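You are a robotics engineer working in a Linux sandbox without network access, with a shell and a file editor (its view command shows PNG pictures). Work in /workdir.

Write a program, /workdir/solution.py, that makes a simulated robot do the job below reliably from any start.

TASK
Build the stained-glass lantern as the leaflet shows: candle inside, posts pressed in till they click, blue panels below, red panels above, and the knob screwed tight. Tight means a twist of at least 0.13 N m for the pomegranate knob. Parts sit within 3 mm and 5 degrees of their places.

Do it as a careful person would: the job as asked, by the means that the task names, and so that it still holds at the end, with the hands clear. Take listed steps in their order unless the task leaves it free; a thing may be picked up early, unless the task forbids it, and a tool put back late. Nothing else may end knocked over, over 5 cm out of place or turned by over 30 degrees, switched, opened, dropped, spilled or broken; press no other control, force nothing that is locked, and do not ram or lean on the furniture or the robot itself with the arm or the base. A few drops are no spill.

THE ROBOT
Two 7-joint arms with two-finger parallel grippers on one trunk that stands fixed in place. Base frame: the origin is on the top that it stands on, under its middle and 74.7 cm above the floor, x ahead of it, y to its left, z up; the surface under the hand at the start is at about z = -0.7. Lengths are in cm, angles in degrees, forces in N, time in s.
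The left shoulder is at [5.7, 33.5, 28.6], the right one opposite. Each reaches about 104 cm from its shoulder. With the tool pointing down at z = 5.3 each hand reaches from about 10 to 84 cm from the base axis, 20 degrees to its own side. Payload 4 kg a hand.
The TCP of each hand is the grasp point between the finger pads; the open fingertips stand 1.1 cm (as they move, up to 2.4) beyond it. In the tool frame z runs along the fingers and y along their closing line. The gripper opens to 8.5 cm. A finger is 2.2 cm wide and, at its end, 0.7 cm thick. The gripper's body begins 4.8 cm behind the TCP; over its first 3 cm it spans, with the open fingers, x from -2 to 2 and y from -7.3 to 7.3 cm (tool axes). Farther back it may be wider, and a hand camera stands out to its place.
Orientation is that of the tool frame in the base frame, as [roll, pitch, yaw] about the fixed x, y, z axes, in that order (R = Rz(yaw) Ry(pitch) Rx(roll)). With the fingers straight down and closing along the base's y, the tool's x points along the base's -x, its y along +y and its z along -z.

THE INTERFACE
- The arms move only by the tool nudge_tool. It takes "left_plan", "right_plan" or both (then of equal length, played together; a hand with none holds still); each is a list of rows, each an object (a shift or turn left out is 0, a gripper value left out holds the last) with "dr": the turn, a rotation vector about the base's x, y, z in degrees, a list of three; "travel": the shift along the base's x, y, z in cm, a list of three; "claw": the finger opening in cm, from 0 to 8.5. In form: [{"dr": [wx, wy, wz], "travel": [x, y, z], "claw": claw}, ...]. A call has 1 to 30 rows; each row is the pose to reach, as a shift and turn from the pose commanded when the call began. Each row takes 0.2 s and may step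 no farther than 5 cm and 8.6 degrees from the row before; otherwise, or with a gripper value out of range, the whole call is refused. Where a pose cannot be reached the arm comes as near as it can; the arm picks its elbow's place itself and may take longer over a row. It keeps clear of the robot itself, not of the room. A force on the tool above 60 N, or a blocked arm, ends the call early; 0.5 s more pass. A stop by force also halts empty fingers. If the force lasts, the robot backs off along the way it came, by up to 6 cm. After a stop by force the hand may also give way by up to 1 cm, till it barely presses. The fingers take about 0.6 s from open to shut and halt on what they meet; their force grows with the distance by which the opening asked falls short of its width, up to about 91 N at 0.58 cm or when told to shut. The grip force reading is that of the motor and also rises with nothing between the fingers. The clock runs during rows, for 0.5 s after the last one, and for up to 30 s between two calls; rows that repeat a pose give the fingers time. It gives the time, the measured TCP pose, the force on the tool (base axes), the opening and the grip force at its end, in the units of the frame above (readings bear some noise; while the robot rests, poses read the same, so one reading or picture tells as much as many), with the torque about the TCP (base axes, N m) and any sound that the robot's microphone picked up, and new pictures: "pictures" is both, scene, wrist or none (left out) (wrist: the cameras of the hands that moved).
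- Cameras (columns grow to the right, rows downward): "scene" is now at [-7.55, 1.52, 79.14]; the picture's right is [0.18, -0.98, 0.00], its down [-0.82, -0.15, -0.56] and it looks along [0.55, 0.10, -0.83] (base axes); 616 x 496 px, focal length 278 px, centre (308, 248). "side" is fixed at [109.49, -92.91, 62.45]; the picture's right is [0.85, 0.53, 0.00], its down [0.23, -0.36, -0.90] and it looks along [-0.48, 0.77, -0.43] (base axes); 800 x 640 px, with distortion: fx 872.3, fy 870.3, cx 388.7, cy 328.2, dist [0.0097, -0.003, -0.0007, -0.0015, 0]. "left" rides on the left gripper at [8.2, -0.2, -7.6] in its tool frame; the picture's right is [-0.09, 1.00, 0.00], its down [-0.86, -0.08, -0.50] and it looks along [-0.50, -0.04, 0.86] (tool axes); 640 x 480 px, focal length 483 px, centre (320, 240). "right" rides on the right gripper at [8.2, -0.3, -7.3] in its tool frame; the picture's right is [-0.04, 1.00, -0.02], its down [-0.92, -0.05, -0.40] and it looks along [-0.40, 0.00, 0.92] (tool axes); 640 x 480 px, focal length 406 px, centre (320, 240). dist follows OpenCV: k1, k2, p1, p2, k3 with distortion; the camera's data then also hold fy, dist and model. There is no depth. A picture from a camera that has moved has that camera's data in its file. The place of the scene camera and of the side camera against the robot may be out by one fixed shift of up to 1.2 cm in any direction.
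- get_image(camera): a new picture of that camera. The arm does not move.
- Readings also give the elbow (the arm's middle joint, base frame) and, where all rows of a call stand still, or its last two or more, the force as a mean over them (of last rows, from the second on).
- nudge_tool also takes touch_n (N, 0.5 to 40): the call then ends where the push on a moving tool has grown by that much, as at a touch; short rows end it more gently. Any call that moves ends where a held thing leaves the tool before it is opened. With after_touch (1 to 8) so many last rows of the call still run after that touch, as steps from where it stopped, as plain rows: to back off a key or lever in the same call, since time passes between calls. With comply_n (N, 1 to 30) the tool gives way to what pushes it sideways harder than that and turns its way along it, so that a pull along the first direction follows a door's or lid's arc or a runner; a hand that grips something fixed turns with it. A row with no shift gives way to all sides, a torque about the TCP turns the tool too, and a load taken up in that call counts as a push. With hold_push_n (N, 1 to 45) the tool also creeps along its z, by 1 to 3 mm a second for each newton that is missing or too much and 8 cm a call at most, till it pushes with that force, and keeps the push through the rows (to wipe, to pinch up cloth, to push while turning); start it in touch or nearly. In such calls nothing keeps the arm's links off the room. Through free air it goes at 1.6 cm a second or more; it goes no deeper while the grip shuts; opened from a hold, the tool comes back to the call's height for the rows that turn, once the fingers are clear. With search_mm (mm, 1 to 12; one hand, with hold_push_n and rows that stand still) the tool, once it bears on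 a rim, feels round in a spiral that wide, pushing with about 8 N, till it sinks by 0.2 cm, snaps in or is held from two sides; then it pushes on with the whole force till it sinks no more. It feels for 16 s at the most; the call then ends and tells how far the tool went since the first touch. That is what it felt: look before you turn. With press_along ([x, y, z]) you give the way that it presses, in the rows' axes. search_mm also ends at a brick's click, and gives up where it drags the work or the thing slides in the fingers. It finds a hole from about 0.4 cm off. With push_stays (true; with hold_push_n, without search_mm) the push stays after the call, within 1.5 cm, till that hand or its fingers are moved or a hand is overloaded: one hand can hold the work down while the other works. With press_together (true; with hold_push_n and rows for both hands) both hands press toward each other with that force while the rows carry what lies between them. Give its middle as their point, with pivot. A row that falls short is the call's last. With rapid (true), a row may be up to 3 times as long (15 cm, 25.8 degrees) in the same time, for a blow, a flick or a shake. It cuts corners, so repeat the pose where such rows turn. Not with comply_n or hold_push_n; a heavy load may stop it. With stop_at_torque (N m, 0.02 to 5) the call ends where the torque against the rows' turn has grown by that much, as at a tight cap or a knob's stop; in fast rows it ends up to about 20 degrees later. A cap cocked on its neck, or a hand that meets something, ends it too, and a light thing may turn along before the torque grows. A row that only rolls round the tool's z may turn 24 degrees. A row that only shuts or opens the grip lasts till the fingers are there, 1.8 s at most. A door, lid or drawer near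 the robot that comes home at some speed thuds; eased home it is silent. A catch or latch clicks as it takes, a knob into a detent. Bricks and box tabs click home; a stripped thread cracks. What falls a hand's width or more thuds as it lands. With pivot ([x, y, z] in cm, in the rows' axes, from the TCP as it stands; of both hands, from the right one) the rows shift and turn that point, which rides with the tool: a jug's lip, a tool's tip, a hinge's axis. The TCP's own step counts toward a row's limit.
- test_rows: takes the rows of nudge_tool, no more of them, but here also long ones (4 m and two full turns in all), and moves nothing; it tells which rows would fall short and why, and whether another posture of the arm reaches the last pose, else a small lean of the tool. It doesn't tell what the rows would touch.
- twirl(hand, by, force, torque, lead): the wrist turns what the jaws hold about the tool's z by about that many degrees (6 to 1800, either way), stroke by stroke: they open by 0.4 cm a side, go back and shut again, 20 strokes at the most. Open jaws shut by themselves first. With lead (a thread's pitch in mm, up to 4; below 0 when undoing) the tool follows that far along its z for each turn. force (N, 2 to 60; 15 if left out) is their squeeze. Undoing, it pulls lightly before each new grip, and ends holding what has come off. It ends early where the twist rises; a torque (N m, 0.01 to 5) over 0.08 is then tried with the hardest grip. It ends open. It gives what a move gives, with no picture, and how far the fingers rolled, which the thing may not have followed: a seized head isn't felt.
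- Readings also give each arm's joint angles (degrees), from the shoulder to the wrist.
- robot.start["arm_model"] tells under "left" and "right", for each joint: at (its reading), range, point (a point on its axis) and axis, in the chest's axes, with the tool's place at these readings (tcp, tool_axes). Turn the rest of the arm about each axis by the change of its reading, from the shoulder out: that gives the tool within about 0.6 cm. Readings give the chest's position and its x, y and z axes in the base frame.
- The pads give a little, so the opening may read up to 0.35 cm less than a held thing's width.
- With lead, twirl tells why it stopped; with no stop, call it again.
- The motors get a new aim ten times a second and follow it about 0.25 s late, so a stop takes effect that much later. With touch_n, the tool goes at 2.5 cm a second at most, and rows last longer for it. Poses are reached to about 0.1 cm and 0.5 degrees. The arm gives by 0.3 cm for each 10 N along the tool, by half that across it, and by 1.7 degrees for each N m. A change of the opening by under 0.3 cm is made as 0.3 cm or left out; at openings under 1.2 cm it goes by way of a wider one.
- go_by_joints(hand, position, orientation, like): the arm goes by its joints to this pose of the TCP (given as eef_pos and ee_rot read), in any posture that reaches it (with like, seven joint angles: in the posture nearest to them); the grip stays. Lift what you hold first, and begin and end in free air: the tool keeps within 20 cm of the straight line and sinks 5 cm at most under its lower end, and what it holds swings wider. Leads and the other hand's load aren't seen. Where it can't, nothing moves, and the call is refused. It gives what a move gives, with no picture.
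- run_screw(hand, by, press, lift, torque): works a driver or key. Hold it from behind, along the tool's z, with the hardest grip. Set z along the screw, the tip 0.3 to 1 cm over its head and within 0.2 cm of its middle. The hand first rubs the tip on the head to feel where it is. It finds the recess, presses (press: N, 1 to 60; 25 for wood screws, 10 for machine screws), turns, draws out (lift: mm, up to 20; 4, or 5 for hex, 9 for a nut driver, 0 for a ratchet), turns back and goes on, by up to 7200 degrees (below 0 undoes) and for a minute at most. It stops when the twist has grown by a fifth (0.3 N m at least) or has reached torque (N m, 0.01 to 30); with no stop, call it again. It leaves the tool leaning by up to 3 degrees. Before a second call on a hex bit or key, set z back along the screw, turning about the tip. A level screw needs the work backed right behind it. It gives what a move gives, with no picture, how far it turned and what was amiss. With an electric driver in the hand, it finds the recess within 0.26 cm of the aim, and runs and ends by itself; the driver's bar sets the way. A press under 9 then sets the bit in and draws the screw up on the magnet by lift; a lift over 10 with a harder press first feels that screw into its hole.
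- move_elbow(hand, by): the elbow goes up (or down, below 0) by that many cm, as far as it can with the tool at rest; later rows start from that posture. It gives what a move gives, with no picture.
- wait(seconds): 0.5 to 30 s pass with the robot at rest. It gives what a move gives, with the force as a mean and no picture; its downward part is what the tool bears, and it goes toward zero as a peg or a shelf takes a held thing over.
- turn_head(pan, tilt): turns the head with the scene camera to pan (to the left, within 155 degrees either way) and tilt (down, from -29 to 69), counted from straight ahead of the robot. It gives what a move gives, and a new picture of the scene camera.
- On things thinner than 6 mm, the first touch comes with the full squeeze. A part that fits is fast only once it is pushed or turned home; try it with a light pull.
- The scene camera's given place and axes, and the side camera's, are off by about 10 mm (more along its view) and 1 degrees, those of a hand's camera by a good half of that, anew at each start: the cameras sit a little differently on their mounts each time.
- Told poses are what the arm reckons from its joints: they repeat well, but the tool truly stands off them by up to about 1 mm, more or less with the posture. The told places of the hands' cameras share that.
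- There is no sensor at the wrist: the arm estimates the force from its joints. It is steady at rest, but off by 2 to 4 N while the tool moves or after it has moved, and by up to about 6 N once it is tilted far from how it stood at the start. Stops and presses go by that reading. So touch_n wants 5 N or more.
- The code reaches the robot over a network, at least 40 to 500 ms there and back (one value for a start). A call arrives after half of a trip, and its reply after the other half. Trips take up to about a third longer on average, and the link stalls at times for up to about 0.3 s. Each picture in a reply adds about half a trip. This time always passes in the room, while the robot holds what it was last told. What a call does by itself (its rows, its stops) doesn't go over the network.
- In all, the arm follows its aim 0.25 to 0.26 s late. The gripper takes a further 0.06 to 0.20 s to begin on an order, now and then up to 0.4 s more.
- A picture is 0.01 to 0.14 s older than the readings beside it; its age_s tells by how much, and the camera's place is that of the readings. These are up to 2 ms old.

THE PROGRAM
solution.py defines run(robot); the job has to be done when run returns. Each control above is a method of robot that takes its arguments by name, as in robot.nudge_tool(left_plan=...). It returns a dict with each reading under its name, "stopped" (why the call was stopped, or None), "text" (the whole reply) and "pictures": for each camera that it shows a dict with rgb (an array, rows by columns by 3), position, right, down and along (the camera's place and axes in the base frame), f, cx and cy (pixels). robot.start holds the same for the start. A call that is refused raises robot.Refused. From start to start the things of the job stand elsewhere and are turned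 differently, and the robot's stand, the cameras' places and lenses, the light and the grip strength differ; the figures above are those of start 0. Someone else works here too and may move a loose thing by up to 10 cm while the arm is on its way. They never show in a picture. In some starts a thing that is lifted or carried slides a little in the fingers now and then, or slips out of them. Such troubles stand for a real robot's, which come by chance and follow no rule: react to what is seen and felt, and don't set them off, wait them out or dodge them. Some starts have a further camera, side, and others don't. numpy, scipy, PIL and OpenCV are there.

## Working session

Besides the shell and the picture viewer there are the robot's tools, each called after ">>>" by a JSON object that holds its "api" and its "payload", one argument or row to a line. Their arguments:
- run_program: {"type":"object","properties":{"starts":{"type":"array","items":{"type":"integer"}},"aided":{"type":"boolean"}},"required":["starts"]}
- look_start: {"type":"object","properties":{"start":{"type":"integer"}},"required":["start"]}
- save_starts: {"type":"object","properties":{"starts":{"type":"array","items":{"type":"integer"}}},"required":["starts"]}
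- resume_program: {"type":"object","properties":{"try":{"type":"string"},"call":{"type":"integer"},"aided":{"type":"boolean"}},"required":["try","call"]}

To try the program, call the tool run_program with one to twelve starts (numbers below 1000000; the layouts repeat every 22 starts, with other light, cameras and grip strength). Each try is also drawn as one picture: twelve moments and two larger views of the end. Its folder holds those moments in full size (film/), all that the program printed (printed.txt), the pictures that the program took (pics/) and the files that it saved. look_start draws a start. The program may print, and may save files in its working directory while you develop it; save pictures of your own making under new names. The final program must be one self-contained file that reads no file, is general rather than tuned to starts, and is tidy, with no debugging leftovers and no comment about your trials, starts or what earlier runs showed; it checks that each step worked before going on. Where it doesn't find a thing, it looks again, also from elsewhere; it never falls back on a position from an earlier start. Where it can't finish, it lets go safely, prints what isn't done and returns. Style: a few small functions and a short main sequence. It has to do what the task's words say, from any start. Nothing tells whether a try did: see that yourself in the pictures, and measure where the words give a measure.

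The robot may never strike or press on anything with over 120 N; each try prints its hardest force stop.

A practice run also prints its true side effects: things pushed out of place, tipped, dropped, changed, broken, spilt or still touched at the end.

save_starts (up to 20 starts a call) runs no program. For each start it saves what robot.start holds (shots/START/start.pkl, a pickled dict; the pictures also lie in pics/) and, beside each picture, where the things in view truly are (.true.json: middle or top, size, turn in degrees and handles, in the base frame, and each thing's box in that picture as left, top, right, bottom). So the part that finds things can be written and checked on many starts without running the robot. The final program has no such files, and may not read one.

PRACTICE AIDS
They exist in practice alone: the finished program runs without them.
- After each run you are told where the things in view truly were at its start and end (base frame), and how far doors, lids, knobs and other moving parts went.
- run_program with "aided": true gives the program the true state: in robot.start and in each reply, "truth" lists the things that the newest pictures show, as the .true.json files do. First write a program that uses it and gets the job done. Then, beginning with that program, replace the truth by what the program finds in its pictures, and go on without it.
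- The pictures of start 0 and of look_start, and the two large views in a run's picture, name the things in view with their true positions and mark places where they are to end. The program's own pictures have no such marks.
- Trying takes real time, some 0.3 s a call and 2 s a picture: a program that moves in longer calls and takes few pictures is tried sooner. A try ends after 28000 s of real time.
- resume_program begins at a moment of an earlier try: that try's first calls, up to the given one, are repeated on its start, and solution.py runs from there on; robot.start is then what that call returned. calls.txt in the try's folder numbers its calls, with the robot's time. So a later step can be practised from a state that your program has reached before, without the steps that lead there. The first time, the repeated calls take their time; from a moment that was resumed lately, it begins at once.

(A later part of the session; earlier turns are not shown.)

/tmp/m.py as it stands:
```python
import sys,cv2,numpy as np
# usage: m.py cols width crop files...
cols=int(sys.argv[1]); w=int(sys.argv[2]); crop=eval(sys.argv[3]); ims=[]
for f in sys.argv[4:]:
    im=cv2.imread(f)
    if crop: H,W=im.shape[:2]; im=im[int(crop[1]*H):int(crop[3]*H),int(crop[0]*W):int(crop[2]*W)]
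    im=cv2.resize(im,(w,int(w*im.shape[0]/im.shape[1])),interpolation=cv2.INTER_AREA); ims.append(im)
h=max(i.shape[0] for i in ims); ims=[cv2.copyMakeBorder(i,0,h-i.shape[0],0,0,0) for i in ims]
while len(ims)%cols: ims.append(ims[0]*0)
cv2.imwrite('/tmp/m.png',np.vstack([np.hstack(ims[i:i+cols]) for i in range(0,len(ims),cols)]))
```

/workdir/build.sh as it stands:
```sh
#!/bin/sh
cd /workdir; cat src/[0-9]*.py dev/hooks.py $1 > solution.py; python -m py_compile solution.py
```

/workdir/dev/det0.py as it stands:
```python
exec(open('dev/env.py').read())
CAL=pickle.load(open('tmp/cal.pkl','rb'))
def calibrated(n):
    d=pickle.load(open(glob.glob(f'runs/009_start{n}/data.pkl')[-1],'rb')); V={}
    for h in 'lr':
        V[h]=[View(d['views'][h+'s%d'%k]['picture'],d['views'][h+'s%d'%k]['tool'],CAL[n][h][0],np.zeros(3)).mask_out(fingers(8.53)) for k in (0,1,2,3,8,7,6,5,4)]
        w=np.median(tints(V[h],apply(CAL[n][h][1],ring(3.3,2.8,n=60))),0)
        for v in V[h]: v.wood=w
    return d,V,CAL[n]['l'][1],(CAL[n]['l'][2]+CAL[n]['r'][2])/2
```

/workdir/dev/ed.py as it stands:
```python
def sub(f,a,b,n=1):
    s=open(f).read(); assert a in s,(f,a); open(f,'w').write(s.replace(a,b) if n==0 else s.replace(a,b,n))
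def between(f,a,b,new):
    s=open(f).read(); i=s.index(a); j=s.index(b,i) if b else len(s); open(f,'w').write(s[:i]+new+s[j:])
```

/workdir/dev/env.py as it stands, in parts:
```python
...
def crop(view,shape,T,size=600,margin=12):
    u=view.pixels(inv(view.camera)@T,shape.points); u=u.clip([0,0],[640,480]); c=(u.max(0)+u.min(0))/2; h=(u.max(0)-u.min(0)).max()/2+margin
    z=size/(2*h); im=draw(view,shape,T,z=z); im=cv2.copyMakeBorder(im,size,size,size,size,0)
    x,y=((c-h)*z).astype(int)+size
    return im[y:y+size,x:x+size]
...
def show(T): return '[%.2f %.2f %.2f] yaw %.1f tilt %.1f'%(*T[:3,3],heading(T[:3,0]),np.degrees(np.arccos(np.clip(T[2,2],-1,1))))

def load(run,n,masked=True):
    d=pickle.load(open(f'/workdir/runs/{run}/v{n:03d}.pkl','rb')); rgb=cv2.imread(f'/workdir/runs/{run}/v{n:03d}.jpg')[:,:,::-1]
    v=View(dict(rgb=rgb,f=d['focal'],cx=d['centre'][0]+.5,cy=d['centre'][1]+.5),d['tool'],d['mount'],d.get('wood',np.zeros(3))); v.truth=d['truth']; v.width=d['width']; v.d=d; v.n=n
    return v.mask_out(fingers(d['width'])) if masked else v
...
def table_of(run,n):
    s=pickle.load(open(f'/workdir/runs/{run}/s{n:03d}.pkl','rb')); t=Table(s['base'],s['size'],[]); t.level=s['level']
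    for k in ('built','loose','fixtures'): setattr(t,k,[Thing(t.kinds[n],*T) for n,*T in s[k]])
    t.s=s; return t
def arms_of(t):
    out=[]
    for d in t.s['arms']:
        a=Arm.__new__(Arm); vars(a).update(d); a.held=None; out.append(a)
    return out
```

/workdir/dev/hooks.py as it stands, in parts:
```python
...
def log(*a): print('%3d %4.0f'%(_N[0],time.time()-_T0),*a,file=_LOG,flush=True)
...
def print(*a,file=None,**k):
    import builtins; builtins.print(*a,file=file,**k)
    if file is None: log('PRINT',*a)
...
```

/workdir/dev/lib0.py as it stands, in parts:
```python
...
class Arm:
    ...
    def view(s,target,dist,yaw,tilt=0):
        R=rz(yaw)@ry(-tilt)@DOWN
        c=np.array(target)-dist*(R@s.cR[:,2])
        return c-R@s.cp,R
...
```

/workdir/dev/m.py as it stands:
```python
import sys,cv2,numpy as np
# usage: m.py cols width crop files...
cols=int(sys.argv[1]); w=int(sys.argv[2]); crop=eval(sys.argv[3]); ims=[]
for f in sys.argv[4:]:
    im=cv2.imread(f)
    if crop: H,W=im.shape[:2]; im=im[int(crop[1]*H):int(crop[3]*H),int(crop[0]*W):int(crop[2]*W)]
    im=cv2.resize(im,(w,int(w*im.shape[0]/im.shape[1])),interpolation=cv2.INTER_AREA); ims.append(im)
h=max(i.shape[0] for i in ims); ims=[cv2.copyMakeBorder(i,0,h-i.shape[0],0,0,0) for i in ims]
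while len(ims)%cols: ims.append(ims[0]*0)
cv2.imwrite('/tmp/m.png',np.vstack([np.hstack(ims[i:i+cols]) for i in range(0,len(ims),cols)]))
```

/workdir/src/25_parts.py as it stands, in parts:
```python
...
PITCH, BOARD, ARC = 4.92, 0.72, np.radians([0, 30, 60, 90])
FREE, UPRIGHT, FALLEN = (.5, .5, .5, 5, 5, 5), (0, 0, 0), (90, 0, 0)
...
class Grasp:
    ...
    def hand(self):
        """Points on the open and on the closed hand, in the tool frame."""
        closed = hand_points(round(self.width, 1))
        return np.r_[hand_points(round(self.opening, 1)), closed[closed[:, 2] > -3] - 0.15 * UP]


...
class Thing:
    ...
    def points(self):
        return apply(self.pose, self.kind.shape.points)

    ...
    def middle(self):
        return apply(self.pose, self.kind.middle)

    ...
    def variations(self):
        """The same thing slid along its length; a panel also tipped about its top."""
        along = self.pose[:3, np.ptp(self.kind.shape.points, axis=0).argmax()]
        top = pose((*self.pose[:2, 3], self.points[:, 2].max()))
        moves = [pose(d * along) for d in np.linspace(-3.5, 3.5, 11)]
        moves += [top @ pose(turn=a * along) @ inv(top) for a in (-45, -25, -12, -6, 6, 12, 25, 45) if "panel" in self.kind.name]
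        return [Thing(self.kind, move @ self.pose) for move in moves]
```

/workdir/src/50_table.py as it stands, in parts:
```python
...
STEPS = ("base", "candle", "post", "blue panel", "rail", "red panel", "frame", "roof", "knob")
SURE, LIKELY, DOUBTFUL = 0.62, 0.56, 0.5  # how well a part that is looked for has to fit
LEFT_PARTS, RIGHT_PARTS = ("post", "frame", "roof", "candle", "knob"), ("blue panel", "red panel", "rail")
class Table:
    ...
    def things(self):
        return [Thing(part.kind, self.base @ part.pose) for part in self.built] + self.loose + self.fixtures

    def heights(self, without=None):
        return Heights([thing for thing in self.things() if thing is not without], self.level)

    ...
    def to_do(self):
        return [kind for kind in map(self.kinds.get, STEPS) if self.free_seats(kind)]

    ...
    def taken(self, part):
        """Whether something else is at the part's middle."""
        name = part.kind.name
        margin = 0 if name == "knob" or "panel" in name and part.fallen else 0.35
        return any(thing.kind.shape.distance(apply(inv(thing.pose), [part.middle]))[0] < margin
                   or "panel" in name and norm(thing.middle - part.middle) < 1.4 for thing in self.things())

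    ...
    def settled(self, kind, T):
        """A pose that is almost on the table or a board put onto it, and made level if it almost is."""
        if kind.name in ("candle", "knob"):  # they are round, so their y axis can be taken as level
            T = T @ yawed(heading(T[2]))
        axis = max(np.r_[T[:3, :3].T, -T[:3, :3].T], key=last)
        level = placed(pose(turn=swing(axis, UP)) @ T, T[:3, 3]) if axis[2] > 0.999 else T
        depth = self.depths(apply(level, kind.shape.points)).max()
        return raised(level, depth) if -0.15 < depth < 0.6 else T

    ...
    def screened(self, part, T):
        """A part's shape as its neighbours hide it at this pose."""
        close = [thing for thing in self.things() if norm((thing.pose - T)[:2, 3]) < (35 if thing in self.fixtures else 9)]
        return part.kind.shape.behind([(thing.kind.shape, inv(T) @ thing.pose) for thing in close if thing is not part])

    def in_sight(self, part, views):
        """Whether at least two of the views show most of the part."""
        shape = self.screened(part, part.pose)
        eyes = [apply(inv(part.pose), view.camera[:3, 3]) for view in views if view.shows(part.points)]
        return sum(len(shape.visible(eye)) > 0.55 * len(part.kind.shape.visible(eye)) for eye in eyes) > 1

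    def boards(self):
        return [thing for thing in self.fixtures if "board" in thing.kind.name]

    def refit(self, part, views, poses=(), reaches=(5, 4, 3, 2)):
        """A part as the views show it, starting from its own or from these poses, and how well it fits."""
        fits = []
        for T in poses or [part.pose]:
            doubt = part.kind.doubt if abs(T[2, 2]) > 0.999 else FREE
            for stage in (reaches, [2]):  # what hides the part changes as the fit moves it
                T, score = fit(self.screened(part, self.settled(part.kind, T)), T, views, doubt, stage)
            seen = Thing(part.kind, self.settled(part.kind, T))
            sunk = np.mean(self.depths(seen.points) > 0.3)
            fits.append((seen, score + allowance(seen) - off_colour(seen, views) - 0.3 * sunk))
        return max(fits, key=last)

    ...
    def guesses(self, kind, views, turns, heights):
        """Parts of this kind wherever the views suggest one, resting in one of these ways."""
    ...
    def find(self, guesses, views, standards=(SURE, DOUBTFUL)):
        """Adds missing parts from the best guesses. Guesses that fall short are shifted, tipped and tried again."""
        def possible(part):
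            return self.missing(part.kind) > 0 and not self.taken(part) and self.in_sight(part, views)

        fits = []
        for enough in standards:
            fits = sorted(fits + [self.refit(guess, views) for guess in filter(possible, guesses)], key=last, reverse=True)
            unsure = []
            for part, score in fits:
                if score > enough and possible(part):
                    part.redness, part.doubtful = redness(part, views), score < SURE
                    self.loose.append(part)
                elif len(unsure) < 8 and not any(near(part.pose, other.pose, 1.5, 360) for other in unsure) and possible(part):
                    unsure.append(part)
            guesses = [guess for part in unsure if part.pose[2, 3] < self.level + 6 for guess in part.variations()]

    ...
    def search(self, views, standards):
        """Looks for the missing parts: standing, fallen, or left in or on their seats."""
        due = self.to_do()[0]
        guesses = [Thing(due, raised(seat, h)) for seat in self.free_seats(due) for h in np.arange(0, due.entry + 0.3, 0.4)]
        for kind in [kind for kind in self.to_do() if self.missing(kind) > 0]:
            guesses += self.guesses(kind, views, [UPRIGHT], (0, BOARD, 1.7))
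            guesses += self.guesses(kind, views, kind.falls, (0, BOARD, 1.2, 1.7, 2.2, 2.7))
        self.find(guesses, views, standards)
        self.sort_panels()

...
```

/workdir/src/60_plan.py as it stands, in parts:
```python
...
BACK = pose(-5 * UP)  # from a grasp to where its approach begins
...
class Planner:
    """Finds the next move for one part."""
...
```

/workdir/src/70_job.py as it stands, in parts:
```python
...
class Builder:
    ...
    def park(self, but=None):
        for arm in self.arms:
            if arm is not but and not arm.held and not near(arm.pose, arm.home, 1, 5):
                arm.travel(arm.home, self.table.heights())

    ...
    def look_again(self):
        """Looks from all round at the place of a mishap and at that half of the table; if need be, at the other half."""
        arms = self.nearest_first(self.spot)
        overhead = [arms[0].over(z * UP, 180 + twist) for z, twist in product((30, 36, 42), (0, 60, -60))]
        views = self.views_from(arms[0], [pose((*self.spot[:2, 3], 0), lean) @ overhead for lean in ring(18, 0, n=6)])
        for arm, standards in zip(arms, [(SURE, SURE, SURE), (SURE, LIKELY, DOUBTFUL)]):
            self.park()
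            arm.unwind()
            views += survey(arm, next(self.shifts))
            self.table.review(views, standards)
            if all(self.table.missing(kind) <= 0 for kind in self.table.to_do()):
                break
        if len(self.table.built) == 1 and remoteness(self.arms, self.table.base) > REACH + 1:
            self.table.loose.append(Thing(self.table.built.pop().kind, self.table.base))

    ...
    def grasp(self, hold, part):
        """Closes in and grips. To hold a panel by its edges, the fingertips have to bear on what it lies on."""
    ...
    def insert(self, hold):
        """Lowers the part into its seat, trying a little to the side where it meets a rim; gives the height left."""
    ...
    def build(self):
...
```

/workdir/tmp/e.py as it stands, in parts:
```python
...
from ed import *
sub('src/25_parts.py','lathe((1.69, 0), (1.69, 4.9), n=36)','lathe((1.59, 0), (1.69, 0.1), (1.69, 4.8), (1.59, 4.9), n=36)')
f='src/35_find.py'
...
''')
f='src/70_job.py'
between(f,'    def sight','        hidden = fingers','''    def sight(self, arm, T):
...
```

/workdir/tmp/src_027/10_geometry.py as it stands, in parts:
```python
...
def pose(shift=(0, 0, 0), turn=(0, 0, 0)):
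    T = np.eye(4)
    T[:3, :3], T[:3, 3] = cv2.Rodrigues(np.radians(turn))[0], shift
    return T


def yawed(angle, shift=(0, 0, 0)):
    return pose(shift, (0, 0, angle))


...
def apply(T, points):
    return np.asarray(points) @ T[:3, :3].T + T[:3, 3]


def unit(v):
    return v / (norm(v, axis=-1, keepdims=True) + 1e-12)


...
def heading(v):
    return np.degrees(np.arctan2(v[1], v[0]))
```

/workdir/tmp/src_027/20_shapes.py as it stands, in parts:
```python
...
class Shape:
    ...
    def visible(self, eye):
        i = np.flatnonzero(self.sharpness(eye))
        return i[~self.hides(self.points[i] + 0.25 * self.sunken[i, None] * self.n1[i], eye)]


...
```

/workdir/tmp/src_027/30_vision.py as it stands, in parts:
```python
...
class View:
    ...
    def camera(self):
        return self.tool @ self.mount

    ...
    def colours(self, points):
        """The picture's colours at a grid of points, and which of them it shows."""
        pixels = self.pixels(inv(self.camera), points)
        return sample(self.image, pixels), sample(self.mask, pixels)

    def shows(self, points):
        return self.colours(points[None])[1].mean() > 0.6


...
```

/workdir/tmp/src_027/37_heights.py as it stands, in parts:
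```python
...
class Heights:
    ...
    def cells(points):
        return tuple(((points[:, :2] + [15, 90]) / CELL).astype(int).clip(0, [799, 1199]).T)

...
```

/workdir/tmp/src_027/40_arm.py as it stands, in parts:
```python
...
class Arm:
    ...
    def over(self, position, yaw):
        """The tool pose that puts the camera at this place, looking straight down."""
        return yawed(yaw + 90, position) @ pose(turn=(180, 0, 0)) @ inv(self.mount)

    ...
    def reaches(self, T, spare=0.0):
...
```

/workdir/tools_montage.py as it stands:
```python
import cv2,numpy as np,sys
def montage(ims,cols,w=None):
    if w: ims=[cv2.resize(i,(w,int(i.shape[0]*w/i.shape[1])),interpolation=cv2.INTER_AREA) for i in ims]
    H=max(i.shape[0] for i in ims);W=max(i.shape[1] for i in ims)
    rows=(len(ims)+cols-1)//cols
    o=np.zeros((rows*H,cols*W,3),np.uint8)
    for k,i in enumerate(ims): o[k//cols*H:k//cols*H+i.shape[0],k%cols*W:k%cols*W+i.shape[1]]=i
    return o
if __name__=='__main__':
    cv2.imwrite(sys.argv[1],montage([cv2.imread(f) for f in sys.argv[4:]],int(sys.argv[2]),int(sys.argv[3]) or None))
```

View /tmp/m.png

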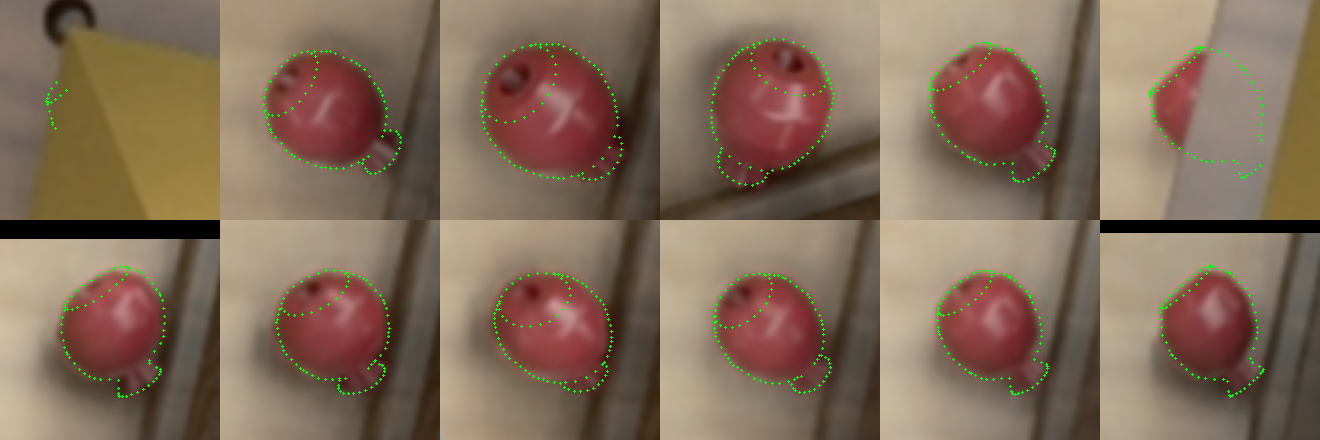

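```bash
cd /workdir && export OMP_NUM_THREADS=1 OPENBLAS_NUM_THREADS=1; python - <<'E'
import sys; sys.path.insert(0,'dev')
from ed import *
sub('src/50_table.py','''        close = [thing for thing in self.things() if norm((thing.pose - T)[:2, 3]) < (35 if thing in self.fixtures else 9)]
''','''        close = [thing for thing in self.things()
                 if norm((thing.pose - T)[:2, 3]) < (35 if thing in self.fixtures else 9 + thing.middle[2] - self.level)]
''')
E
python dev/rev2.py 0/2 . runs/025* runs/026_start{57,83} runs/027* > /tmp/r0.txt 2>&1 & python dev/rev2.py 1/2 . runs/025* runs/026_start{57,83} runs/027* > /tmp/r1.txt 2>&1; wait; sort /tmp/r0.txt /tmp/r1.txt
```

```text
Still running in the background as job /tmp/bash_jobs.1000/f6efe2a159f5 (pid 10256).
```

```bash
sort /tmp/r0.txt /tmp/r1.txt | cut -c1-220
```

```text
025_start48 1068 18 56s missing {} [('knob', '[33.89 12.90 0.09] yaw -140.6 tilt 0.0', '0.75')]
025_start48 129 18 33s missing {} [('candle', '[41.29 19.15 0.09] yaw 137.4 tilt 0.0', '0.69')]
025_start48 179 18 34s missing {} [('candle', '[41.29 19.16 0.09] yaw 124.9 tilt 0.0', '0.67')]
025_start48 259 18 87s missing {} [('post', '[43.86 8.53 0.27] yaw 72.5 tilt 0.1', '0.75')]
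025_start48 363 18 87s missing {} [('post', '[48.18 18.45 1.02] yaw 93.6 tilt 90.0', '0.70')]
025_start48 557 18 108s missing {'post': 1} []
025_start48 751 18 64s missing {} [('rail', '[35.06 -55.51 -0.06] yaw 164.4 tilt 0.0', '0.66')]
025_start48 991 18 15s missing {} [('roof', '[58.88 27.26 0.09] yaw 48.6 tilt 0.0', '0.75')]
025_start51 129 18 31s missing {} [('candle', '[34.91 45.35 0.25] yaw 49.5 tilt 0.0', '0.67')]
025_start51 211 18 82s missing {} [('post', '[47.35 26.05 0.25] yaw 64.3 tilt 0.0', '0.76')]
025_start51 313 18 85s missing {} [('post', '[44.93 31.60 0.25] yaw 10.3 tilt 0.0', '0.73')]
025_start51 526 18 57s missing {} [('rail', '[42.37 -27.55 0.81] yaw 93.6 tilt 0.0', '0.75')]
025_start51 762 18 17s missing {} [('roof', '[58.78 46.73 0.25] yaw 8.6 tilt 0.0', '0.72')]
025_start51 840 18 73s missing {} [('knob', '[32.51 49.42 0.25] yaw 106.0 tilt 0.0', '0.72')]
026_start57 335 18 45s missing {} [('blue panel', '[63.46 -33.34 3.08] yaw 94.1 tilt 0.0', '0.69')]
026_start57 507 18 59s missing {} [('red panel', '[73.75 -32.39 3.26] yaw 94.5 tilt 4.9', '0.70')]
026_start57 561 18 60s missing {} [('red panel', '[64.81 18.50 3.37] yaw -0.9 tilt 22.6', '0.79')]
026_start57 759 18 32s missing {'roof': 1} []
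026_start83 140 18 3s missing {} []
026_start83 566 18 46s missing {} [('red panel', '[54.59 -10.73 0.48] yaw 104.3 tilt 91.7', '0.66')]
026_start83 660 18 16s missing {} [('frame', '[53.57 25.64 0.49] yaw 13.0 tilt 0.0', '0.85')]
027_start59 1014 30 240s missing {} [('knob', '[51.24 0.53 2.32] yaw -41.0 tilt 180.0', '0.59')]
027_start59 1056 18 78s missing {} [('knob', '[51.65 1.36 2.23] yaw -115.4 tilt 127.8', '0.64')]
027_start59 1097 18 87s missing {} [('knob', '[52.01 1.26 1.66] yaw -136.2 tilt 114.9', '0.68')]
027_start59 1138 18 102s missing {'knob': 1} []
027_start59 1179 18 90s missing {} [('knob', '[51.84 1.01 1.97] yaw -140.3 tilt 139.6', '0.66')]
027_start59 1220 18 106s missing {'knob': 1} []
027_start59 1260 18 92s missing {'knob': 1} []
027_start59 419 18 66s missing {'blue panel': 1} []
027_start59 471 18 81s missing {'blue panel': 1} []
027_start59 517 18 81s missing {} [('red panel', '[41.06 -36.39 0.67] yaw 169.2 tilt 90.0', '0.74'), ('blue panel', '[56.10 -28.80 1.97] yaw 85.1 tilt 90.9', '0.67')]
027_start59 902 18 84s missing {'knob': 1} []
027_start59 944 18 66s missing {} [('knob', '[52.03 1.30 1.61] yaw -136.1 tilt 113.7', '0.69')]
```

```bash
cd /workdir && export OMP_NUM_THREADS=1 OPENBLAS_NUM_THREADS=1; pkill -f rev2.py; grep -E "^ *(5[0-9][0-9]) .*(plan|TROUBLE in adv|review)" runs/025_start48/log.txt | sed -E 's/review \[[0-9, ]+\]/review/' | cut -c1-200; cat > tmp/a8.py <<'E'
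import sys,re; sys.path.insert(0,'dev')
from env import *
R='026_start57'; t=table_of(R,561)
l=[l for l in open(f'runs/{R}/log.txt') if l.startswith('561') and 'review' in l][0]
V=[load(R,i) for i in sorted(eval(re.search(r'review (\[[0-9, ]+\])',l)[1]))]
k=t.kinds['red panel']; real=[p for p in t.loose if p.fallen and p.kind is k][0]; print(t.refit(real,V)[1])
g=Thing(k,np.eye(4)); q,s=t.refit(g,V,[yawed(-0.9,(64.81,18.5,3.37))@pose(turn=(a,0,0)) for a in (22.6,-22.6)]); print(show(q.pose),s)
W=[v for v in V if v.colours(q.points[None])[1].mean()>0.05]; print([(v.n,v.shows(q.points)) for v in W])
cv2.imwrite('/tmp/m.png',np.hstack([crop(v,t.screened(q,q.pose),q.pose,400,40) for v in W]))
E
python tmp/a8.py
```

```text
515 1267   TROUBLE in advance the post would not go in
557 1328   review missing {} base [53.98 -14.66 -0.61] y47.1 t0.0 []
564 1345   plan left post SEAT grasp [-1.49 0.00 14.93] y180.0 t40.0 open 3.9 from [46.20 35.79 0.31] y0.4 t90.0 to [53.73 -7.84 0.91] y47.1 t0.0
589 1413   plan right blue panel SEAT grasp [0.00 0.00 3.92] y180.0 t0.0 open 2.5 from [44.75 -33.22 3.33] y-105.5 t0.0 to [57.34 -11.14 5.37] y137.1 t0.0
0.61825103287718
[64.79 18.76 2.59] yaw -1.2 tilt 24.4 0.7991518340447064
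[(557, np.True_), (559, np.True_)]
```

View /tmp/m.png

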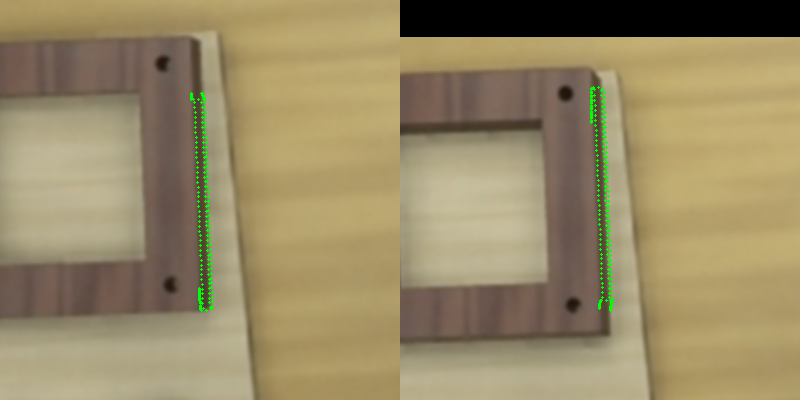

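```bash
cd /workdir && export OMP_NUM_THREADS=1 OPENBLAS_NUM_THREADS=1; python - <<'E'
import sys; sys.path.insert(0,'dev')
from ed import *
f='src/50_table.py'
between(f,'    def in_sight(','    def boards(','''    def in_sight(self, part, views):
        """Whether at least two of the views show most of the part, and not all of them edge-on."""
        shape = self.screened(part, part.pose)
        eyes = [apply(inv(part.pose), view.camera[:3, 3]) for view in views if view.shows(part.points)]
        eyes = [eye for eye in eyes if len(shape.visible(eye)) > 0.55 * len(part.kind.shape.visible(eye))]
        return len(eyes) > 1 and ("panel" not in part.kind.name or any(abs(unit(eye)[1]) > 0.12 for eye in eyes))

''')
sub(f,'''            guesses += self.guesses(kind, views, kind.falls, (0, BOARD, 1.2, 1.7, 2.2, 2.7))
        self.find(guesses, views, standards)''','''            guesses += self.guesses(kind, views, kind.falls[:1], (0, BOARD, 1.2, 1.7, 2.2, 2.7))
        self.find(guesses, views, standards)''')
sub(f,'SURE, LIKELY, DOUBTFUL = 0.62, 0.56, 0.5','CERTAIN, SURE, LIKELY, DOUBTFUL = 0.7, 0.62, 0.56, 0.5')
sub('src/70_job.py','[(SURE, SURE, SURE), (SURE, LIKELY, DOUBTFUL)]','[(CERTAIN, SURE, SURE), (CERTAIN, LIKELY, DOUBTFUL)]')
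sub('src/25_parts.py','''        """The same thing slid along its length; a panel also tipped about its top."""
''','''        """The same thing slid along its length; a panel also tipped about its top; the knob rolled over."""
        if self.kind.name == "knob":
            return [Thing(self.kind, pose(self.middle) @ T @ pose(turn=turn) @ pose(-self.kind.middle))
                    for T, turn in product(self.kind.turns[::2], [UPRIGHT] + self.kind.falls)]
''')
E
python dev/rev2.py 0/2 'knob|panel' runs/025* runs/026_start{57,83} runs/027* runs/023_start49 runs/020_start30 > /tmp/r0.txt 2>&1 & python dev/rev2.py 1/2 'knob|panel' runs/025* runs/026_start{57,83} runs/027* runs/023_start49 runs/020_start30 > /tmp/r1.txt 2>&1; wait
```

```text
Still running in the background as job /tmp/bash_jobs.1000/8273bb1f4bca (pid 10644).
```

```bash
sort /tmp/r0.txt /tmp/r1.txt | cut -c1-220
```

```text
020_start30 312 18 48s missing {} [('blue panel', '[52.53 -28.44 3.46] yaw 93.9 tilt 4.9', '0.73')]
020_start30 364 18 57s missing {'blue panel': 1} []
020_start30 431 18 51s missing {} [('blue panel', '[52.53 -28.46 3.45] yaw 93.9 tilt 4.9', '0.74')]
020_start30 822 30 183s missing {} [('knob', '[30.34 -18.19 1.52] yaw -27.9 tilt 120.5', '0.57')]
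023_start49 241 18 56s missing {} [('blue panel', '[50.56 -41.58 4.26] yaw 94.5 tilt 0.0', '0.72')]
023_start49 578 18 44s missing {} [('red panel', '[51.64 -29.98 2.27] yaw 88.3 tilt 89.6', '0.70')]
025_start48 1068 18 32s missing {} [('knob', '[33.89 12.90 0.09] yaw -140.6 tilt 0.0', '0.75')]
025_start51 840 18 40s missing {} [('knob', '[32.51 49.42 0.25] yaw 106.0 tilt 0.0', '0.72')]
026_start57 335 18 49s missing {} [('blue panel', '[63.46 -33.34 3.08] yaw 94.1 tilt 0.0', '0.69')]
026_start57 507 18 63s missing {} [('red panel', '[73.75 -32.39 3.26] yaw 94.5 tilt 4.9', '0.70')]
026_start57 561 18 70s missing {'red panel': 1} []
026_start83 566 18 45s missing {} [('red panel', '[54.59 -10.73 0.48] yaw 104.3 tilt 91.7', '0.66')]
027_start59 1014 18 67s missing {} [('knob', '[51.42 1.39 2.34] yaw -99.9 tilt 130.7', '0.64')]
027_start59 1056 18 65s missing {} [('knob', '[51.43 1.39 2.35] yaw -100.3 tilt 131.0', '0.65')]
027_start59 1097 18 68s missing {} [('knob', '[51.41 1.41 2.28] yaw -99.8 tilt 129.2', '0.63')]
027_start59 1138 18 69s missing {} [('knob', '[51.45 1.41 2.32] yaw -103.1 tilt 130.1', '0.63')]
027_start59 1179 18 61s missing {} [('knob', '[51.48 1.38 2.33] yaw -104.3 tilt 130.4', '0.64')]
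027_start59 1220 18 66s missing {} [('knob', '[51.40 1.40 2.32] yaw -99.5 tilt 130.2', '0.63')]
027_start59 1260 18 62s missing {} [('knob', '[51.43 1.40 2.33] yaw -101.3 tilt 130.5', '0.63')]
027_start59 1363 30 119s missing {} [('knob', '[53.86 39.51 0.83] yaw -19.6 tilt 79.3', '0.63')]
027_start59 1412 18 53s missing {} [('knob', '[53.72 39.49 1.62] yaw 158.5 tilt 114.0', '0.69')]
027_start59 1463 18 50s missing {} [('knob', '[53.73 39.48 1.60] yaw 158.5 tilt 113.3', '0.71')]
027_start59 419 18 68s missing {'blue panel': 1} []
027_start59 471 18 78s missing {'blue panel': 1} []
027_start59 517 18 78s missing {} [('red panel', '[41.06 -36.39 0.67] yaw 169.2 tilt 90.0', '0.74'), ('blue panel', '[56.10 -28.80 1.97] yaw 85.1 tilt 90.9', '0.67')]
027_start59 902 18 84s missing {} [('knob', '[49.54 -0.46 2.03] yaw 28.7 tilt 113.4', '0.37')]
027_start59 944 18 61s missing {} [('knob', '[51.47 1.42 2.27] yaw -102.6 tilt 128.8', '0.63')]
```

```bash
cd /workdir && export OMP_NUM_THREADS=1 OPENBLAS_NUM_THREADS=1; python - <<'E'
import sys; sys.path.insert(0,'dev')
from ed import *
f='src/50_table.py'
sub(f,'''        if kind.name in ("candle", "knob"):  # they are round, so their y axis can be taken as level
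            T = T @ yawed(heading(T[2]))
''','')
sub(f,'''            seen = Thing(part.kind, self.settled(part.kind, T))
''','''            if part.kind.name in ("candle", "knob"):  # they are round, so their y axis can be taken as level
                T = T @ yawed(heading(T[2]))
            seen = Thing(part.kind, self.settled(part.kind, T))
''')
sub(f,'''            fits = sorted(fits + [self.refit(guess, views) for guess in filter(possible, guesses)], key=last, reverse=True)
            unsure = []
            for part, score in fits:
''','''            fits += [self.refit(guess, views) for guess in filter(possible, guesses)]
            unsure = []
            for part, score in sorted((found for found in fits if found[1] > 0.2), key=last, reverse=True):
''')
sub('src/25_parts.py','self.kind.turns[::2]','self.kind.turns')
E
python dev/rev2.py 0/2 'knob' runs/025* runs/027* runs/020_start30 > /tmp/r0.txt 2>&1 & python dev/rev2.py 1/2 'knob' runs/025* runs/027* runs/020_start30 > /tmp/r1.txt 2>&1; wait; sort /tmp/r0.txt /tmp/r1.txt | cut -c1-220
```

```text
Still running in the background as job /tmp/bash_jobs.1000/bd2171541336 (pid 10830).
```

```bash
sort /tmp/r0.txt /tmp/r1.txt | cut -c1-220; cat /workdir/dev/det5.py
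```

```text
020_start30 822 30 189s missing {} [('knob', '[30.35 -18.20 1.55] yaw -27.5 tilt 121.4', '0.57')]
025_start48 1068 18 30s missing {} [('knob', '[33.89 12.90 0.09] yaw -140.6 tilt 0.0', '0.75')]
025_start51 840 18 38s missing {} [('knob', '[32.51 49.42 0.25] yaw 106.0 tilt 0.0', '0.72')]
027_start59 1014 18 78s missing {} [('knob', '[52.00 1.25 1.68] yaw -135.7 tilt 115.5', '0.67')]
027_start59 1056 18 80s missing {} [('knob', '[51.99 1.28 1.69] yaw -134.7 tilt 115.5', '0.68')]
027_start59 1097 18 79s missing {} [('knob', '[52.01 1.25 1.66] yaw -136.3 tilt 115.0', '0.68')]
027_start59 1138 18 76s missing {} [('knob', '[51.98 1.29 1.64] yaw -135.0 tilt 114.6', '0.66')]
027_start59 1179 18 65s missing {} [('knob', '[52.00 1.27 1.69] yaw -135.3 tilt 115.6', '0.69')]
027_start59 1220 18 76s missing {} [('knob', '[51.98 1.26 1.68] yaw -135.6 tilt 115.4', '0.67')]
027_start59 1260 18 74s missing {} [('knob', '[51.98 1.27 1.68] yaw -135.2 tilt 115.4', '0.68')]
027_start59 1363 30 103s missing {} [('knob', '[53.86 39.51 0.83] yaw -19.6 tilt 79.3', '0.63')]
027_start59 1412 18 42s missing {} [('knob', '[53.72 39.49 1.62] yaw 158.5 tilt 114.0', '0.69')]
027_start59 1463 18 53s missing {} [('knob', '[53.73 39.48 1.60] yaw 158.5 tilt 113.3', '0.71')]
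027_start59 902 18 52s missing {} [('knob', '[51.93 1.32 1.73] yaw -135.8 tilt 116.4', '0.69')]
027_start59 944 18 75s missing {} [('knob', '[51.99 1.27 1.66] yaw -135.7 tilt 114.9', '0.69')]
exec(open('dev/det0.py').read())
_j=Table.refit; L={}
def j(t,g,v):
    o=_j(t,g,v); L[o[0]]=o[1]; return o
Table.refit=j
for n in (list(CAL)[int(sys.argv[1])::2] if int(sys.argv[1])<2 else [int(sys.argv[1])]):
    d,V,B,s=calibrated(n); t=time.time(); tb=Table(B,s,[]); left,right=V['l'],V['r']
    tb.take_stock(left,right); t=time.time()-t
    bad=[]
    for x in d['truth'][1:]:
        e,p=min(((norm(x['centre'][:2]-p.pose[:2,3]),p) for p in tb.loose),key=lambda a:a[0])
        tilt=np.degrees(np.arccos(min(1,abs(p.pose[2,2]))))
        if e>.3 or not all(w in x['name'] for w in p.kind.name.split()) or abs(tilt-x['tilt'])>3 or abs(p.points[:,2].min()-x['foot_top_z'][0])>.25: bad.append((x['name'],x['tilt'],p.kind.name,'%.2f'%e,round(tilt),'%.2f'%(p.points[:,2].min()-x['foot_top_z'][0])))
    bad+=[('FALSE',p.kind.name,show(p.pose),round(L[p],2)) for p in tb.loose[1:] if p.kind.name in RIGHT_PARTS and min(norm(x['centre'][:2]-p.pose[:2,3]) for x in d['truth'])>1]
    print(n,len(tb.loose),[f.pose[:2,3].round(1).tolist() for f in tb.fixtures],'%.0fs'%t,bad or '')
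    pickle.dump((B,s,[(t.kind.name,t.pose) for t in tb.loose],[(t.kind.name,t.pose) for t in tb.fixtures]),open(f'tmp/stock{n}.pkl','wb'))
```

```bash
cd /workdir && export OMP_NUM_THREADS=1 OPENBLAS_NUM_THREADS=1; python dev/det5.py 0 > /tmp/d0.txt 2>&1 & python dev/det5.py 1 > /tmp/d1.txt 2>&1; wait; cat /tmp/d0.txt /tmp/d1.txt | cut -c1-250
```

```text
23 21 [[30.3, -20.0], [54.4, 13.9], [52.1, -42.7]] 59s 
27 21 [[20.7, -3.7], [49.9, 23.5], [50.5, -35.9]] 73s [('red lattice panel', 0, 'red panel', '0.30', 0, '0.02')]
32 21 [[23.1, 3.9], [54.5, 28.4], [59.8, -26.0]] 60s [('lantern roof', 6, 'roof', '0.53', 7, '0.21')]
36 21 [[24.2, 7.4], [54.5, 30.2], [60.8, -27.9]] 65s 
39 21 [[20.6, 8.1], [46.4, 28.9], [55.6, -27.6]] 60s [('cross rail', 90, 'rail', '0.06', 86, '0.07')]
43 21 [[21.8, -4.2], [57.9, 17.6], [52.6, -39.2]] 58s 
24 21 [[18.1, -1.9], [48.0, 30.1], [51.8, -24.6]] 61s 
28 21 [[26.5, -20.2], [53.6, 19.1], [57.0, -36.9]] 60s 
35 21 [[24.1, 7.0], [56.1, 31.7], [61.4, -27.0]] 62s 
38 21 [[18.2, -1.9], [44.4, 36.4], [52.6, -19.5]] 59s 
41 21 [[23.5, -4.8], [56.6, 11.6], [52.7, -44.4]] 67s [('cross rail', 0, 'rail', '0.52', 4, '0.11')]
```

```bash
cd /workdir && export OMP_NUM_THREADS=1 OPENBLAS_NUM_THREADS=1; python dev/mock.py 23 24 27 28 32 > /tmp/d0.txt 2>&1 & python dev/mock.py 35 36 38 39 43 > /tmp/d1.txt 2>&1; wait; cat /tmp/d0.txt /tmp/d1.txt | cut -c1-250; ls runs/027_start59/s8*; sed -n '655,665p;858,862p' runs/027_start59/calls.txt; wc -l runs/027_start59/calls.txt
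```

```text
23 U l20 l20 l20 l l r r r r r r rH[-3.2  2.1  0. ]>[-0.8  0.   2. ]90 rH[-3.2  2.1  0. ]>[0.8 0.  2. ]90 r r r r l10 l10 r 42s
24 U l10 l10 l l l r r r r r20 r10 r10 l r r r r l l relay(l knob [32. 38.]->[38. 24.]) r 47s
27 U l10 l10 l10 l10 l r r r r r10 r20 !UNREACH[56.12 -1.94 23.86] yaw -3.8 tilt 160.0 r10 relay(r rail [ 23. -35.]->[ 38. -12.]) r r r r r l10 l10 relay(l knob [42. 39.]->[42. 24.]) r 50s
28 U l30 l30 l10 l10 l r r r r r r r r20 r r r r l10 l10 r 40s
32 U l l l l l r r r r r10 r10 r relay(r rail [ 54. -15.]->[ 38. -24.]) r10 r r r r l l l 43s
35 U relay(l base [55.  3.]->[52.  0.]) l30 l10 l l l r r r r r r r20 r10 r r r r l l relay(l knob [35. 31.]->[38. 24.]) r 48s
36 U relay(l base [65.  4.]->[50. -2.]) l10 l10 l l l r r r r r r r r20 r r r r l l l 44s
38 U U relay(l base [54.  8.]->[42.  8.]) l20 l l l l r r r r r r r10 l r r r r l l relay(l knob [35. 39.]->[46. 40.]) l 56s
39 U l10 l l l l r r r r r l r10 HAND(r rail [ 49. -43.]->[ 46. -28.]) r r r r r l l relay(l knob [35. 31.]->[38. 24.]) r 53s
43 U l l10 l l l r r r r r10 r10 r20 relay(r rail [ 20. -41.]->[38.  8.]) l r r r r l l10 r 44s
runs/027_start59/s807.pkl
runs/027_start59/s828.pkl
runs/027_start59/s849.pkl
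655 1734.5 s nudge_tool
656 1735.0 s get_image
657 1740.9 s nudge_tool
658 1741.4 s get_image
659 1744.8 s nudge_tool
660 1745.3 s get_image
661 1749.0 s nudge_tool
662 1752.6 s nudge_tool
663 1754.4 s nudge_tool
664 1756.5 s nudge_tool
665 1760.6 s nudge_tool
858 2260.9 s nudge_tool
859 2262.8 s nudge_tool
860 2265.1 s nudge_tool
861 2269.9 s nudge_tool
862 2275.4 s nudge_tool
1537 runs/027_start59/calls.txt
```

```bash
cd /workdir && cat > tmp/r.py <<'E'
RESUME='/workdir/runs/027_start59/s849.pkl'
def resumed(b):
    _N[0]=860; t=b.table
    t.loose.clear(); b.spot=b.arms[0].pose
    b.look_again(); b.build(); b.park(); print('to do',[k.name for k in b.table.to_do()])
E
./build.sh tmp/r.py
```

```text
(no output)
```

>>> {"api": "resume_program", "payload": {
  "try": "027_start59",
  "call": 860,
  "aided": true
}}

```text
start 59: the program ran to its end; ended at 4196 s after 714 calls; force stops 0; side effects: none; picture: runs/028_start59/film.png
truly, at the start (base frame, cm): lantern base middle [46.9, -8.5, 1.1], turned 79.0 degrees; lantern candle middle [43.5, 30.2, 3.0], turned 73.0 degrees; blue lattice panel middle [49.2, -41.6, 3.9], turned -95.0 degrees; red lattice panel middle [60.2, -42.5, 3.9], turned -95.0 degrees; cross rail middle [43.9, -29.0, 1.0], turned -66.0 degrees; blue lattice panel middle [65.8, -43.0, 3.9], turned -95.0 degrees; red lattice panel middle [63.4, -27.9, 3.9], turned -99.0 degrees; cross rail middle [35.6, -29.5, 0.3], turned -101.0 degrees; blue lattice panel middle [57.1, -29.0, 3.9], turned -92.0 degrees; red lattice panel middle [52.5, -26.8, 3.9], turned -100.0 degrees; cross rail middle [30.0, -43.7, 0.3], turned -20.0 degrees; blue lattice panel middle [52.4, -42.1, 3.9], turned -83.0 degrees; red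 lattice panel middle [66.9, -29.5, 3.9], turned -95.0 degrees; cross rail middle [39.2, -50.2, 0.3], turned 166.0 degrees; top frame middle [69.8, 15.3, 1.1], turned 108.0 degrees; lantern roof middle [66.0, 34.1, 3.7], turned 70.0 degrees
truly, at the end (base frame, cm): lantern base middle [46.7, -8.5, 1.1], turned 78.0 degrees; lantern candle middle [46.8, -8.5, 3.6], turned -5.0 degrees; blue lattice panel middle [51.7, -9.6, 6.1], turned 78.0 degrees; red lattice panel middle [47.7, -3.4, 14.2], turned 168.0 degrees; cross rail middle [51.7, -9.5, 10.2], turned 78.0 degrees; blue lattice panel middle [45.6, -13.5, 6.1], turned 168.0 degrees; red lattice panel middle [45.6, -13.5, 14.2], turned 168.0 degrees; cross rail middle [41.6, -7.4, 10.2], turned -102.0 degrees; blue lattice panel middle [41.7, -7.3, 6.1], turned 78.0 degrees; red lattice panel middle [41.6, -7.4, 14.2], turned 78.0 degrees; cross rail middle [47.7, -3.4, 10.2], turned -12.0 degrees; blue lattice panel middle [47.8, -3.4, 6.1], turned -12.0 degrees; red lattice panel middle [51.7, -9.5, 14.2], turned -103.0 degrees; cross rail middle [45.6, -13.6, 10.2], turned 168.0 degrees; top frame middle [46.7, -8.5, 18.4], turned 77.0 degrees; lantern roof middle [46.8, -8.5, 21.5], turned -13.0 degrees
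Looking again: no knob is found where a hand can take it
Looking again: no knob is found where a hand can take it
Looking again: no knob is found where a hand can take it
Looking again: no knob is found where a hand can take it
Looking again: no knob is found where a hand can take it
Looking again: no knob is found where a hand can take it
Looking again: no knob is found where a hand can take it
Looking again: no knob is found where a hand can take it
Looking again: no knob is found where a hand can take it
Looking again: no knob is found where a hand can take it
Looking again: no knob is found where a hand can take it
Looking again: no knob is found where a hand can take it
Looking again: no knob is found where a hand can take it
Looking again: no knob is found where a hand can take it
Looking again: no knob is found where a hand can take it
Looking again: no knob is found where a hand can take it
to do ['knob']
calls 1574 wall 4715
```

```bash
cd /workdir && export OMP_NUM_THREADS=1 OPENBLAS_NUM_THREADS=1; grep -E "plan |TROUBLE in adv|review|fit " runs/028_start59/log.txt | sed -E 's/review \[[0-9, ]+\]/review/' | cut -c1-230 | head -8; cat > tmp/a9.py <<'E'
import sys; sys.path.insert(0,'dev')
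from env import *
R='028_start59'
ns=sorted(int(os.path.basename(f)[1:-4]) for f in glob.glob(f'runs/{R}/s*.pkl'))
t=table_of(R,ns[0]); arms=arms_of(t); p=t.loose[0]; print(show(p.pose),p.middle,show(t.base), apply(inv(t.base),p.middle))
P=Planner(arms,t,p); print(len(P.picks))
for w in P.ways:
    if w.grasp.opening>3.4: continue
    for T in p.pose@[p.kind.turns[0],p.kind.turns[6]]:
        X=T@w.grasp.pose
        if X[2,2]<-.5:
            pts=apply(X,w.grasp.hand); g=pts[:,2]-P.heights.close[P.heights.cells(pts)]
            print(w.arm.name,X[:3,2].round(2),X[:3,0].round(2),w.arm.reaches(X),w.arm.reaches(X@BACK),'%.2f'%g.min(),w.grasp.hand[g.argmin()].round(1))
E
python tmp/a9.py
```

```text
902 1889   review missing {'knob': 1} base [46.66 -8.43 -0.33] y77.7 t0.0 
931 2000   review missing {'knob': 1} base [46.67 -8.44 -0.33] y77.6 t0.0 
931 2000   TROUBLE in advance no knob is found where a hand can take it
973 2117   review missing {'knob': 1} base [46.66 -8.42 -0.33] y77.7 t0.0 
1002 2257   review missing {} base [46.67 -8.43 -0.33] y77.6 t0.0 
1002 2270   TROUBLE in advance no knob is found where a hand can take it
1042 2427   review missing {} base [46.68 -8.51 -0.33] y77.6 t0.0 
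1042 2439   TROUBLE in advance no knob is found where a hand can take itTraceback (most recent call last):
  File "/workdir/tmp/a9.py", line 5, in <module>
    t=table_of(R,ns[0]); arms=arms_of(t); p=t.loose[0]; print(show(p.pose),p.middle,show(t.base), apply(inv(t.base),p.middle))
                                            ~~~~~~~^^^
IndexError: list index out of range
```

```bash
cd /workdir && export OMP_NUM_THREADS=1 OPENBLAS_NUM_THREADS=1; sed -i 's/ns\[0\]/ns[2]/' tmp/a9.py; python tmp/a9.py;  python dev/m.py 3 500 None runs/028_start59/v10{05,07,09,11,13,15}.jpg 2>/dev/null || ls runs/028_start59/v10[01]*jpg
```

```text
[52.01 1.26 1.66] yaw -135.9 tilt 114.9 [51.003  0.29   1.007] [46.68 -8.51 -0.33] yaw 77.6 tilt 0.0 [ 9.52  -2.329  1.336]
5
left [-0.41 -0.4  -0.82] [ 0.59  0.57 -0.57] True True 0.36 [-0.8  2.3  2.3]
left [-0.3  -0.29 -0.91] [ 0.65  0.63 -0.42] True True 0.05 [-0.8  2.3  2.3]
left [-0.19 -0.18 -0.97] [ 0.69  0.67 -0.26] True True -13.15 [-1.6  5.  -2.6]
left [-0.06 -0.06 -1.  ] [ 0.72  0.69 -0.09] True True -14.28 [-1.4  3.8 -1.6]
left [ 0.06  0.06 -1.  ] [0.72 0.69 0.09] True True -14.84 [-1.4  3.3 -1.4]
left [ 0.19  0.18 -0.97] [0.69 0.67 0.26] True True -15.30 [-1.4  2.8 -1.3]
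left [ 0.3   0.29 -0.91] [0.65 0.63 0.42] True True -16.06 [-0.8  3.  -0.6]
left [ 0.41  0.4  -0.82] [0.59 0.57 0.57] True True -17.19 [-5.2  2.2 -8.2]
left [ 0.51  0.49 -0.71] [0.51 0.49 0.71] True True -18.28 [-4.2  2.2 -8.2]
left [ 0.59  0.57 -0.57] [0.41 0.4  0.82] True True -19.74 [-2.2  3.5 -8. ]
left [ 0.63 -0.58 -0.52] [-0.77 -0.54 -0.34] False False -1.45 [ 1.7  5.4 -3.5]
left [ 0.49 -0.66 -0.57] [-0.87 -0.43 -0.24] True True -1.08 [ 1.6  5.  -2.6]
left [ 0.33 -0.73 -0.6 ] [-0.94 -0.31 -0.14] True False -0.89 [0.5 3.  1.7]
left [ 0.16 -0.77 -0.62] [-0.98 -0.18 -0.03] False False -1.52 [-1.8  5.7 -3.9]
left [-0.01 -0.79 -0.61] [-1.   -0.04  0.08] False False -1.71 [-1.8  5.7 -3.9]
left [-0.19 -0.78 -0.59] [-0.98  0.1   0.18] False False -1.93 [-1.8  5.9 -4.3]
right [-0.41 -0.4  -0.82] [ 0.59  0.57 -0.57] False False 0.36 [-0.8  2.3  2.3]
right [-0.3  -0.29 -0.91] [ 0.65  0.63 -0.42] True False 0.05 [-0.8  2.3  2.3]
right [-0.19 -0.18 -0.97] [ 0.69  0.67 -0.26] True True -13.15 [-1.6  5.  -2.6]
right [-0.06 -0.06 -1.  ] [ 0.72  0.69 -0.09] True True -14.28 [-1.4  3.8 -1.6]
right [ 0.06  0.06 -1.  ] [0.72 0.69 0.09] True True -14.84 [-1.4  3.3 -1.4]
right [ 0.19  0.18 -0.97] [0.69 0.67 0.26] False True -15.30 [-1.4  2.8 -1.3]
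right [ 0.3   0.29 -0.91] [0.65 0.63 0.42] False False -16.06 [-0.8  3.  -0.6]
right [ 0.41  0.4  -0.82] [0.59 0.57 0.57] False False -17.19 [-5.2  2.2 -8.2]
right [ 0.51  0.49 -0.71] [0.51 0.49 0.71] True True -18.28 [-4.2  2.2 -8.2]
right [ 0.59  0.57 -0.57] [0.41 0.4  0.82] True True -19.74 [-2.2  3.5 -8. ]
right [ 0.63 -0.58 -0.52] [-0.77 -0.54 -0.34] False False -1.45 [ 1.7  5.4 -3.5]
right [ 0.49 -0.66 -0.57] [-0.87 -0.43 -0.24] True True -1.08 [ 1.6  5.  -2.6]
right [ 0.33 -0.73 -0.6 ] [-0.94 -0.31 -0.14] True True -0.89 [0.5 3.  1.7]
right [ 0.16 -0.77 -0.62] [-0.98 -0.18 -0.03] True False -1.52 [-1.8  5.7 -3.9]
right [-0.01 -0.79 -0.61] [-1.   -0.04  0.08] False False -1.71 [-1.8  5.7 -3.9]
right [-0.19 -0.78 -0.59] [-0.98  0.1   0.18] False False -1.93 [-1.8  5.9 -4.3]
runs/028_start59/v1000.jpg
runs/028_start59/v1002.jpg
runs/028_start59/v1004.jpg
runs/028_start59/v1006.jpg
runs/028_start59/v1008.jpg
runs/028_start59/v1010.jpg
runs/028_start59/v1012.jpg
runs/028_start59/v1014.jpg
```

```bash
cd /workdir && export OMP_NUM_THREADS=1 OPENBLAS_NUM_THREADS=1; grep -E "review" runs/028_start59/log.txt | sed -E 's/review \[[0-9, ]+\]/review/' | cut -c1-40 | tr '\n' ';'; cat > tmp/a10.py <<'E'
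import sys,re; sys.path.insert(0,'dev')
from env import *
R='028_start59'
for l in [l for l in open(f'runs/{R}/log.txt') if 'review' in l][:3]:
    t=table_of(R,931); k=t.kinds['knob']
    V=[load(R,i) for i in eval(re.search(r'review (\[[0-9, ]+\])',l)[1])]
    G=t.guesses(k,V,[UPRIGHT],(0,BOARD,1.7))+t.guesses(k,V,k.falls[:1],(0,BOARD,1.2,1.7,2.2,2.7))
    print(l[:5],len(G))
    for i,g in enumerate(G):
        if norm(g.middle[:2]-[51,.3])<2.5:
            q,s=t.refit(g,V); print('  ',i,g.middle.round(1),t.taken(g),t.in_sight(g,V),show(q.pose),'%.2f'%s,t.taken(q),t.in_sight(q,V))
E
python tmp/a10.py
```

```text
902 1889   review missing {'knob': 1} ba;931 2000   review missing {'knob': 1} ba;973 2117   review missing {'knob': 1} ba;1002 2257   review missing {} base [46.6;1042 2427   review missing {} base [46.6;1083 2580   review missing {} base [46.6;1124 2754   review missing {} base [46.6;1165 2930   review missing {} base [46.6;1206 3103   review missing {} base [46.6;1247 3272   review missing {} base [46.6;1287 3441   review missing {} base [46.6;1328 3611   review missing {} base [46.6;1369 3782   review missing {} base [46.6;1410 3968   review missing {} base [46.6;1451 4147   review missing {} base [46.6;1492 4318   review missing {} base [46.6;1532 4504   review missing {} base [46.6;1573 4680   review missing {} base [46.6;902 1 90
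931 2 71
973 2 90
```

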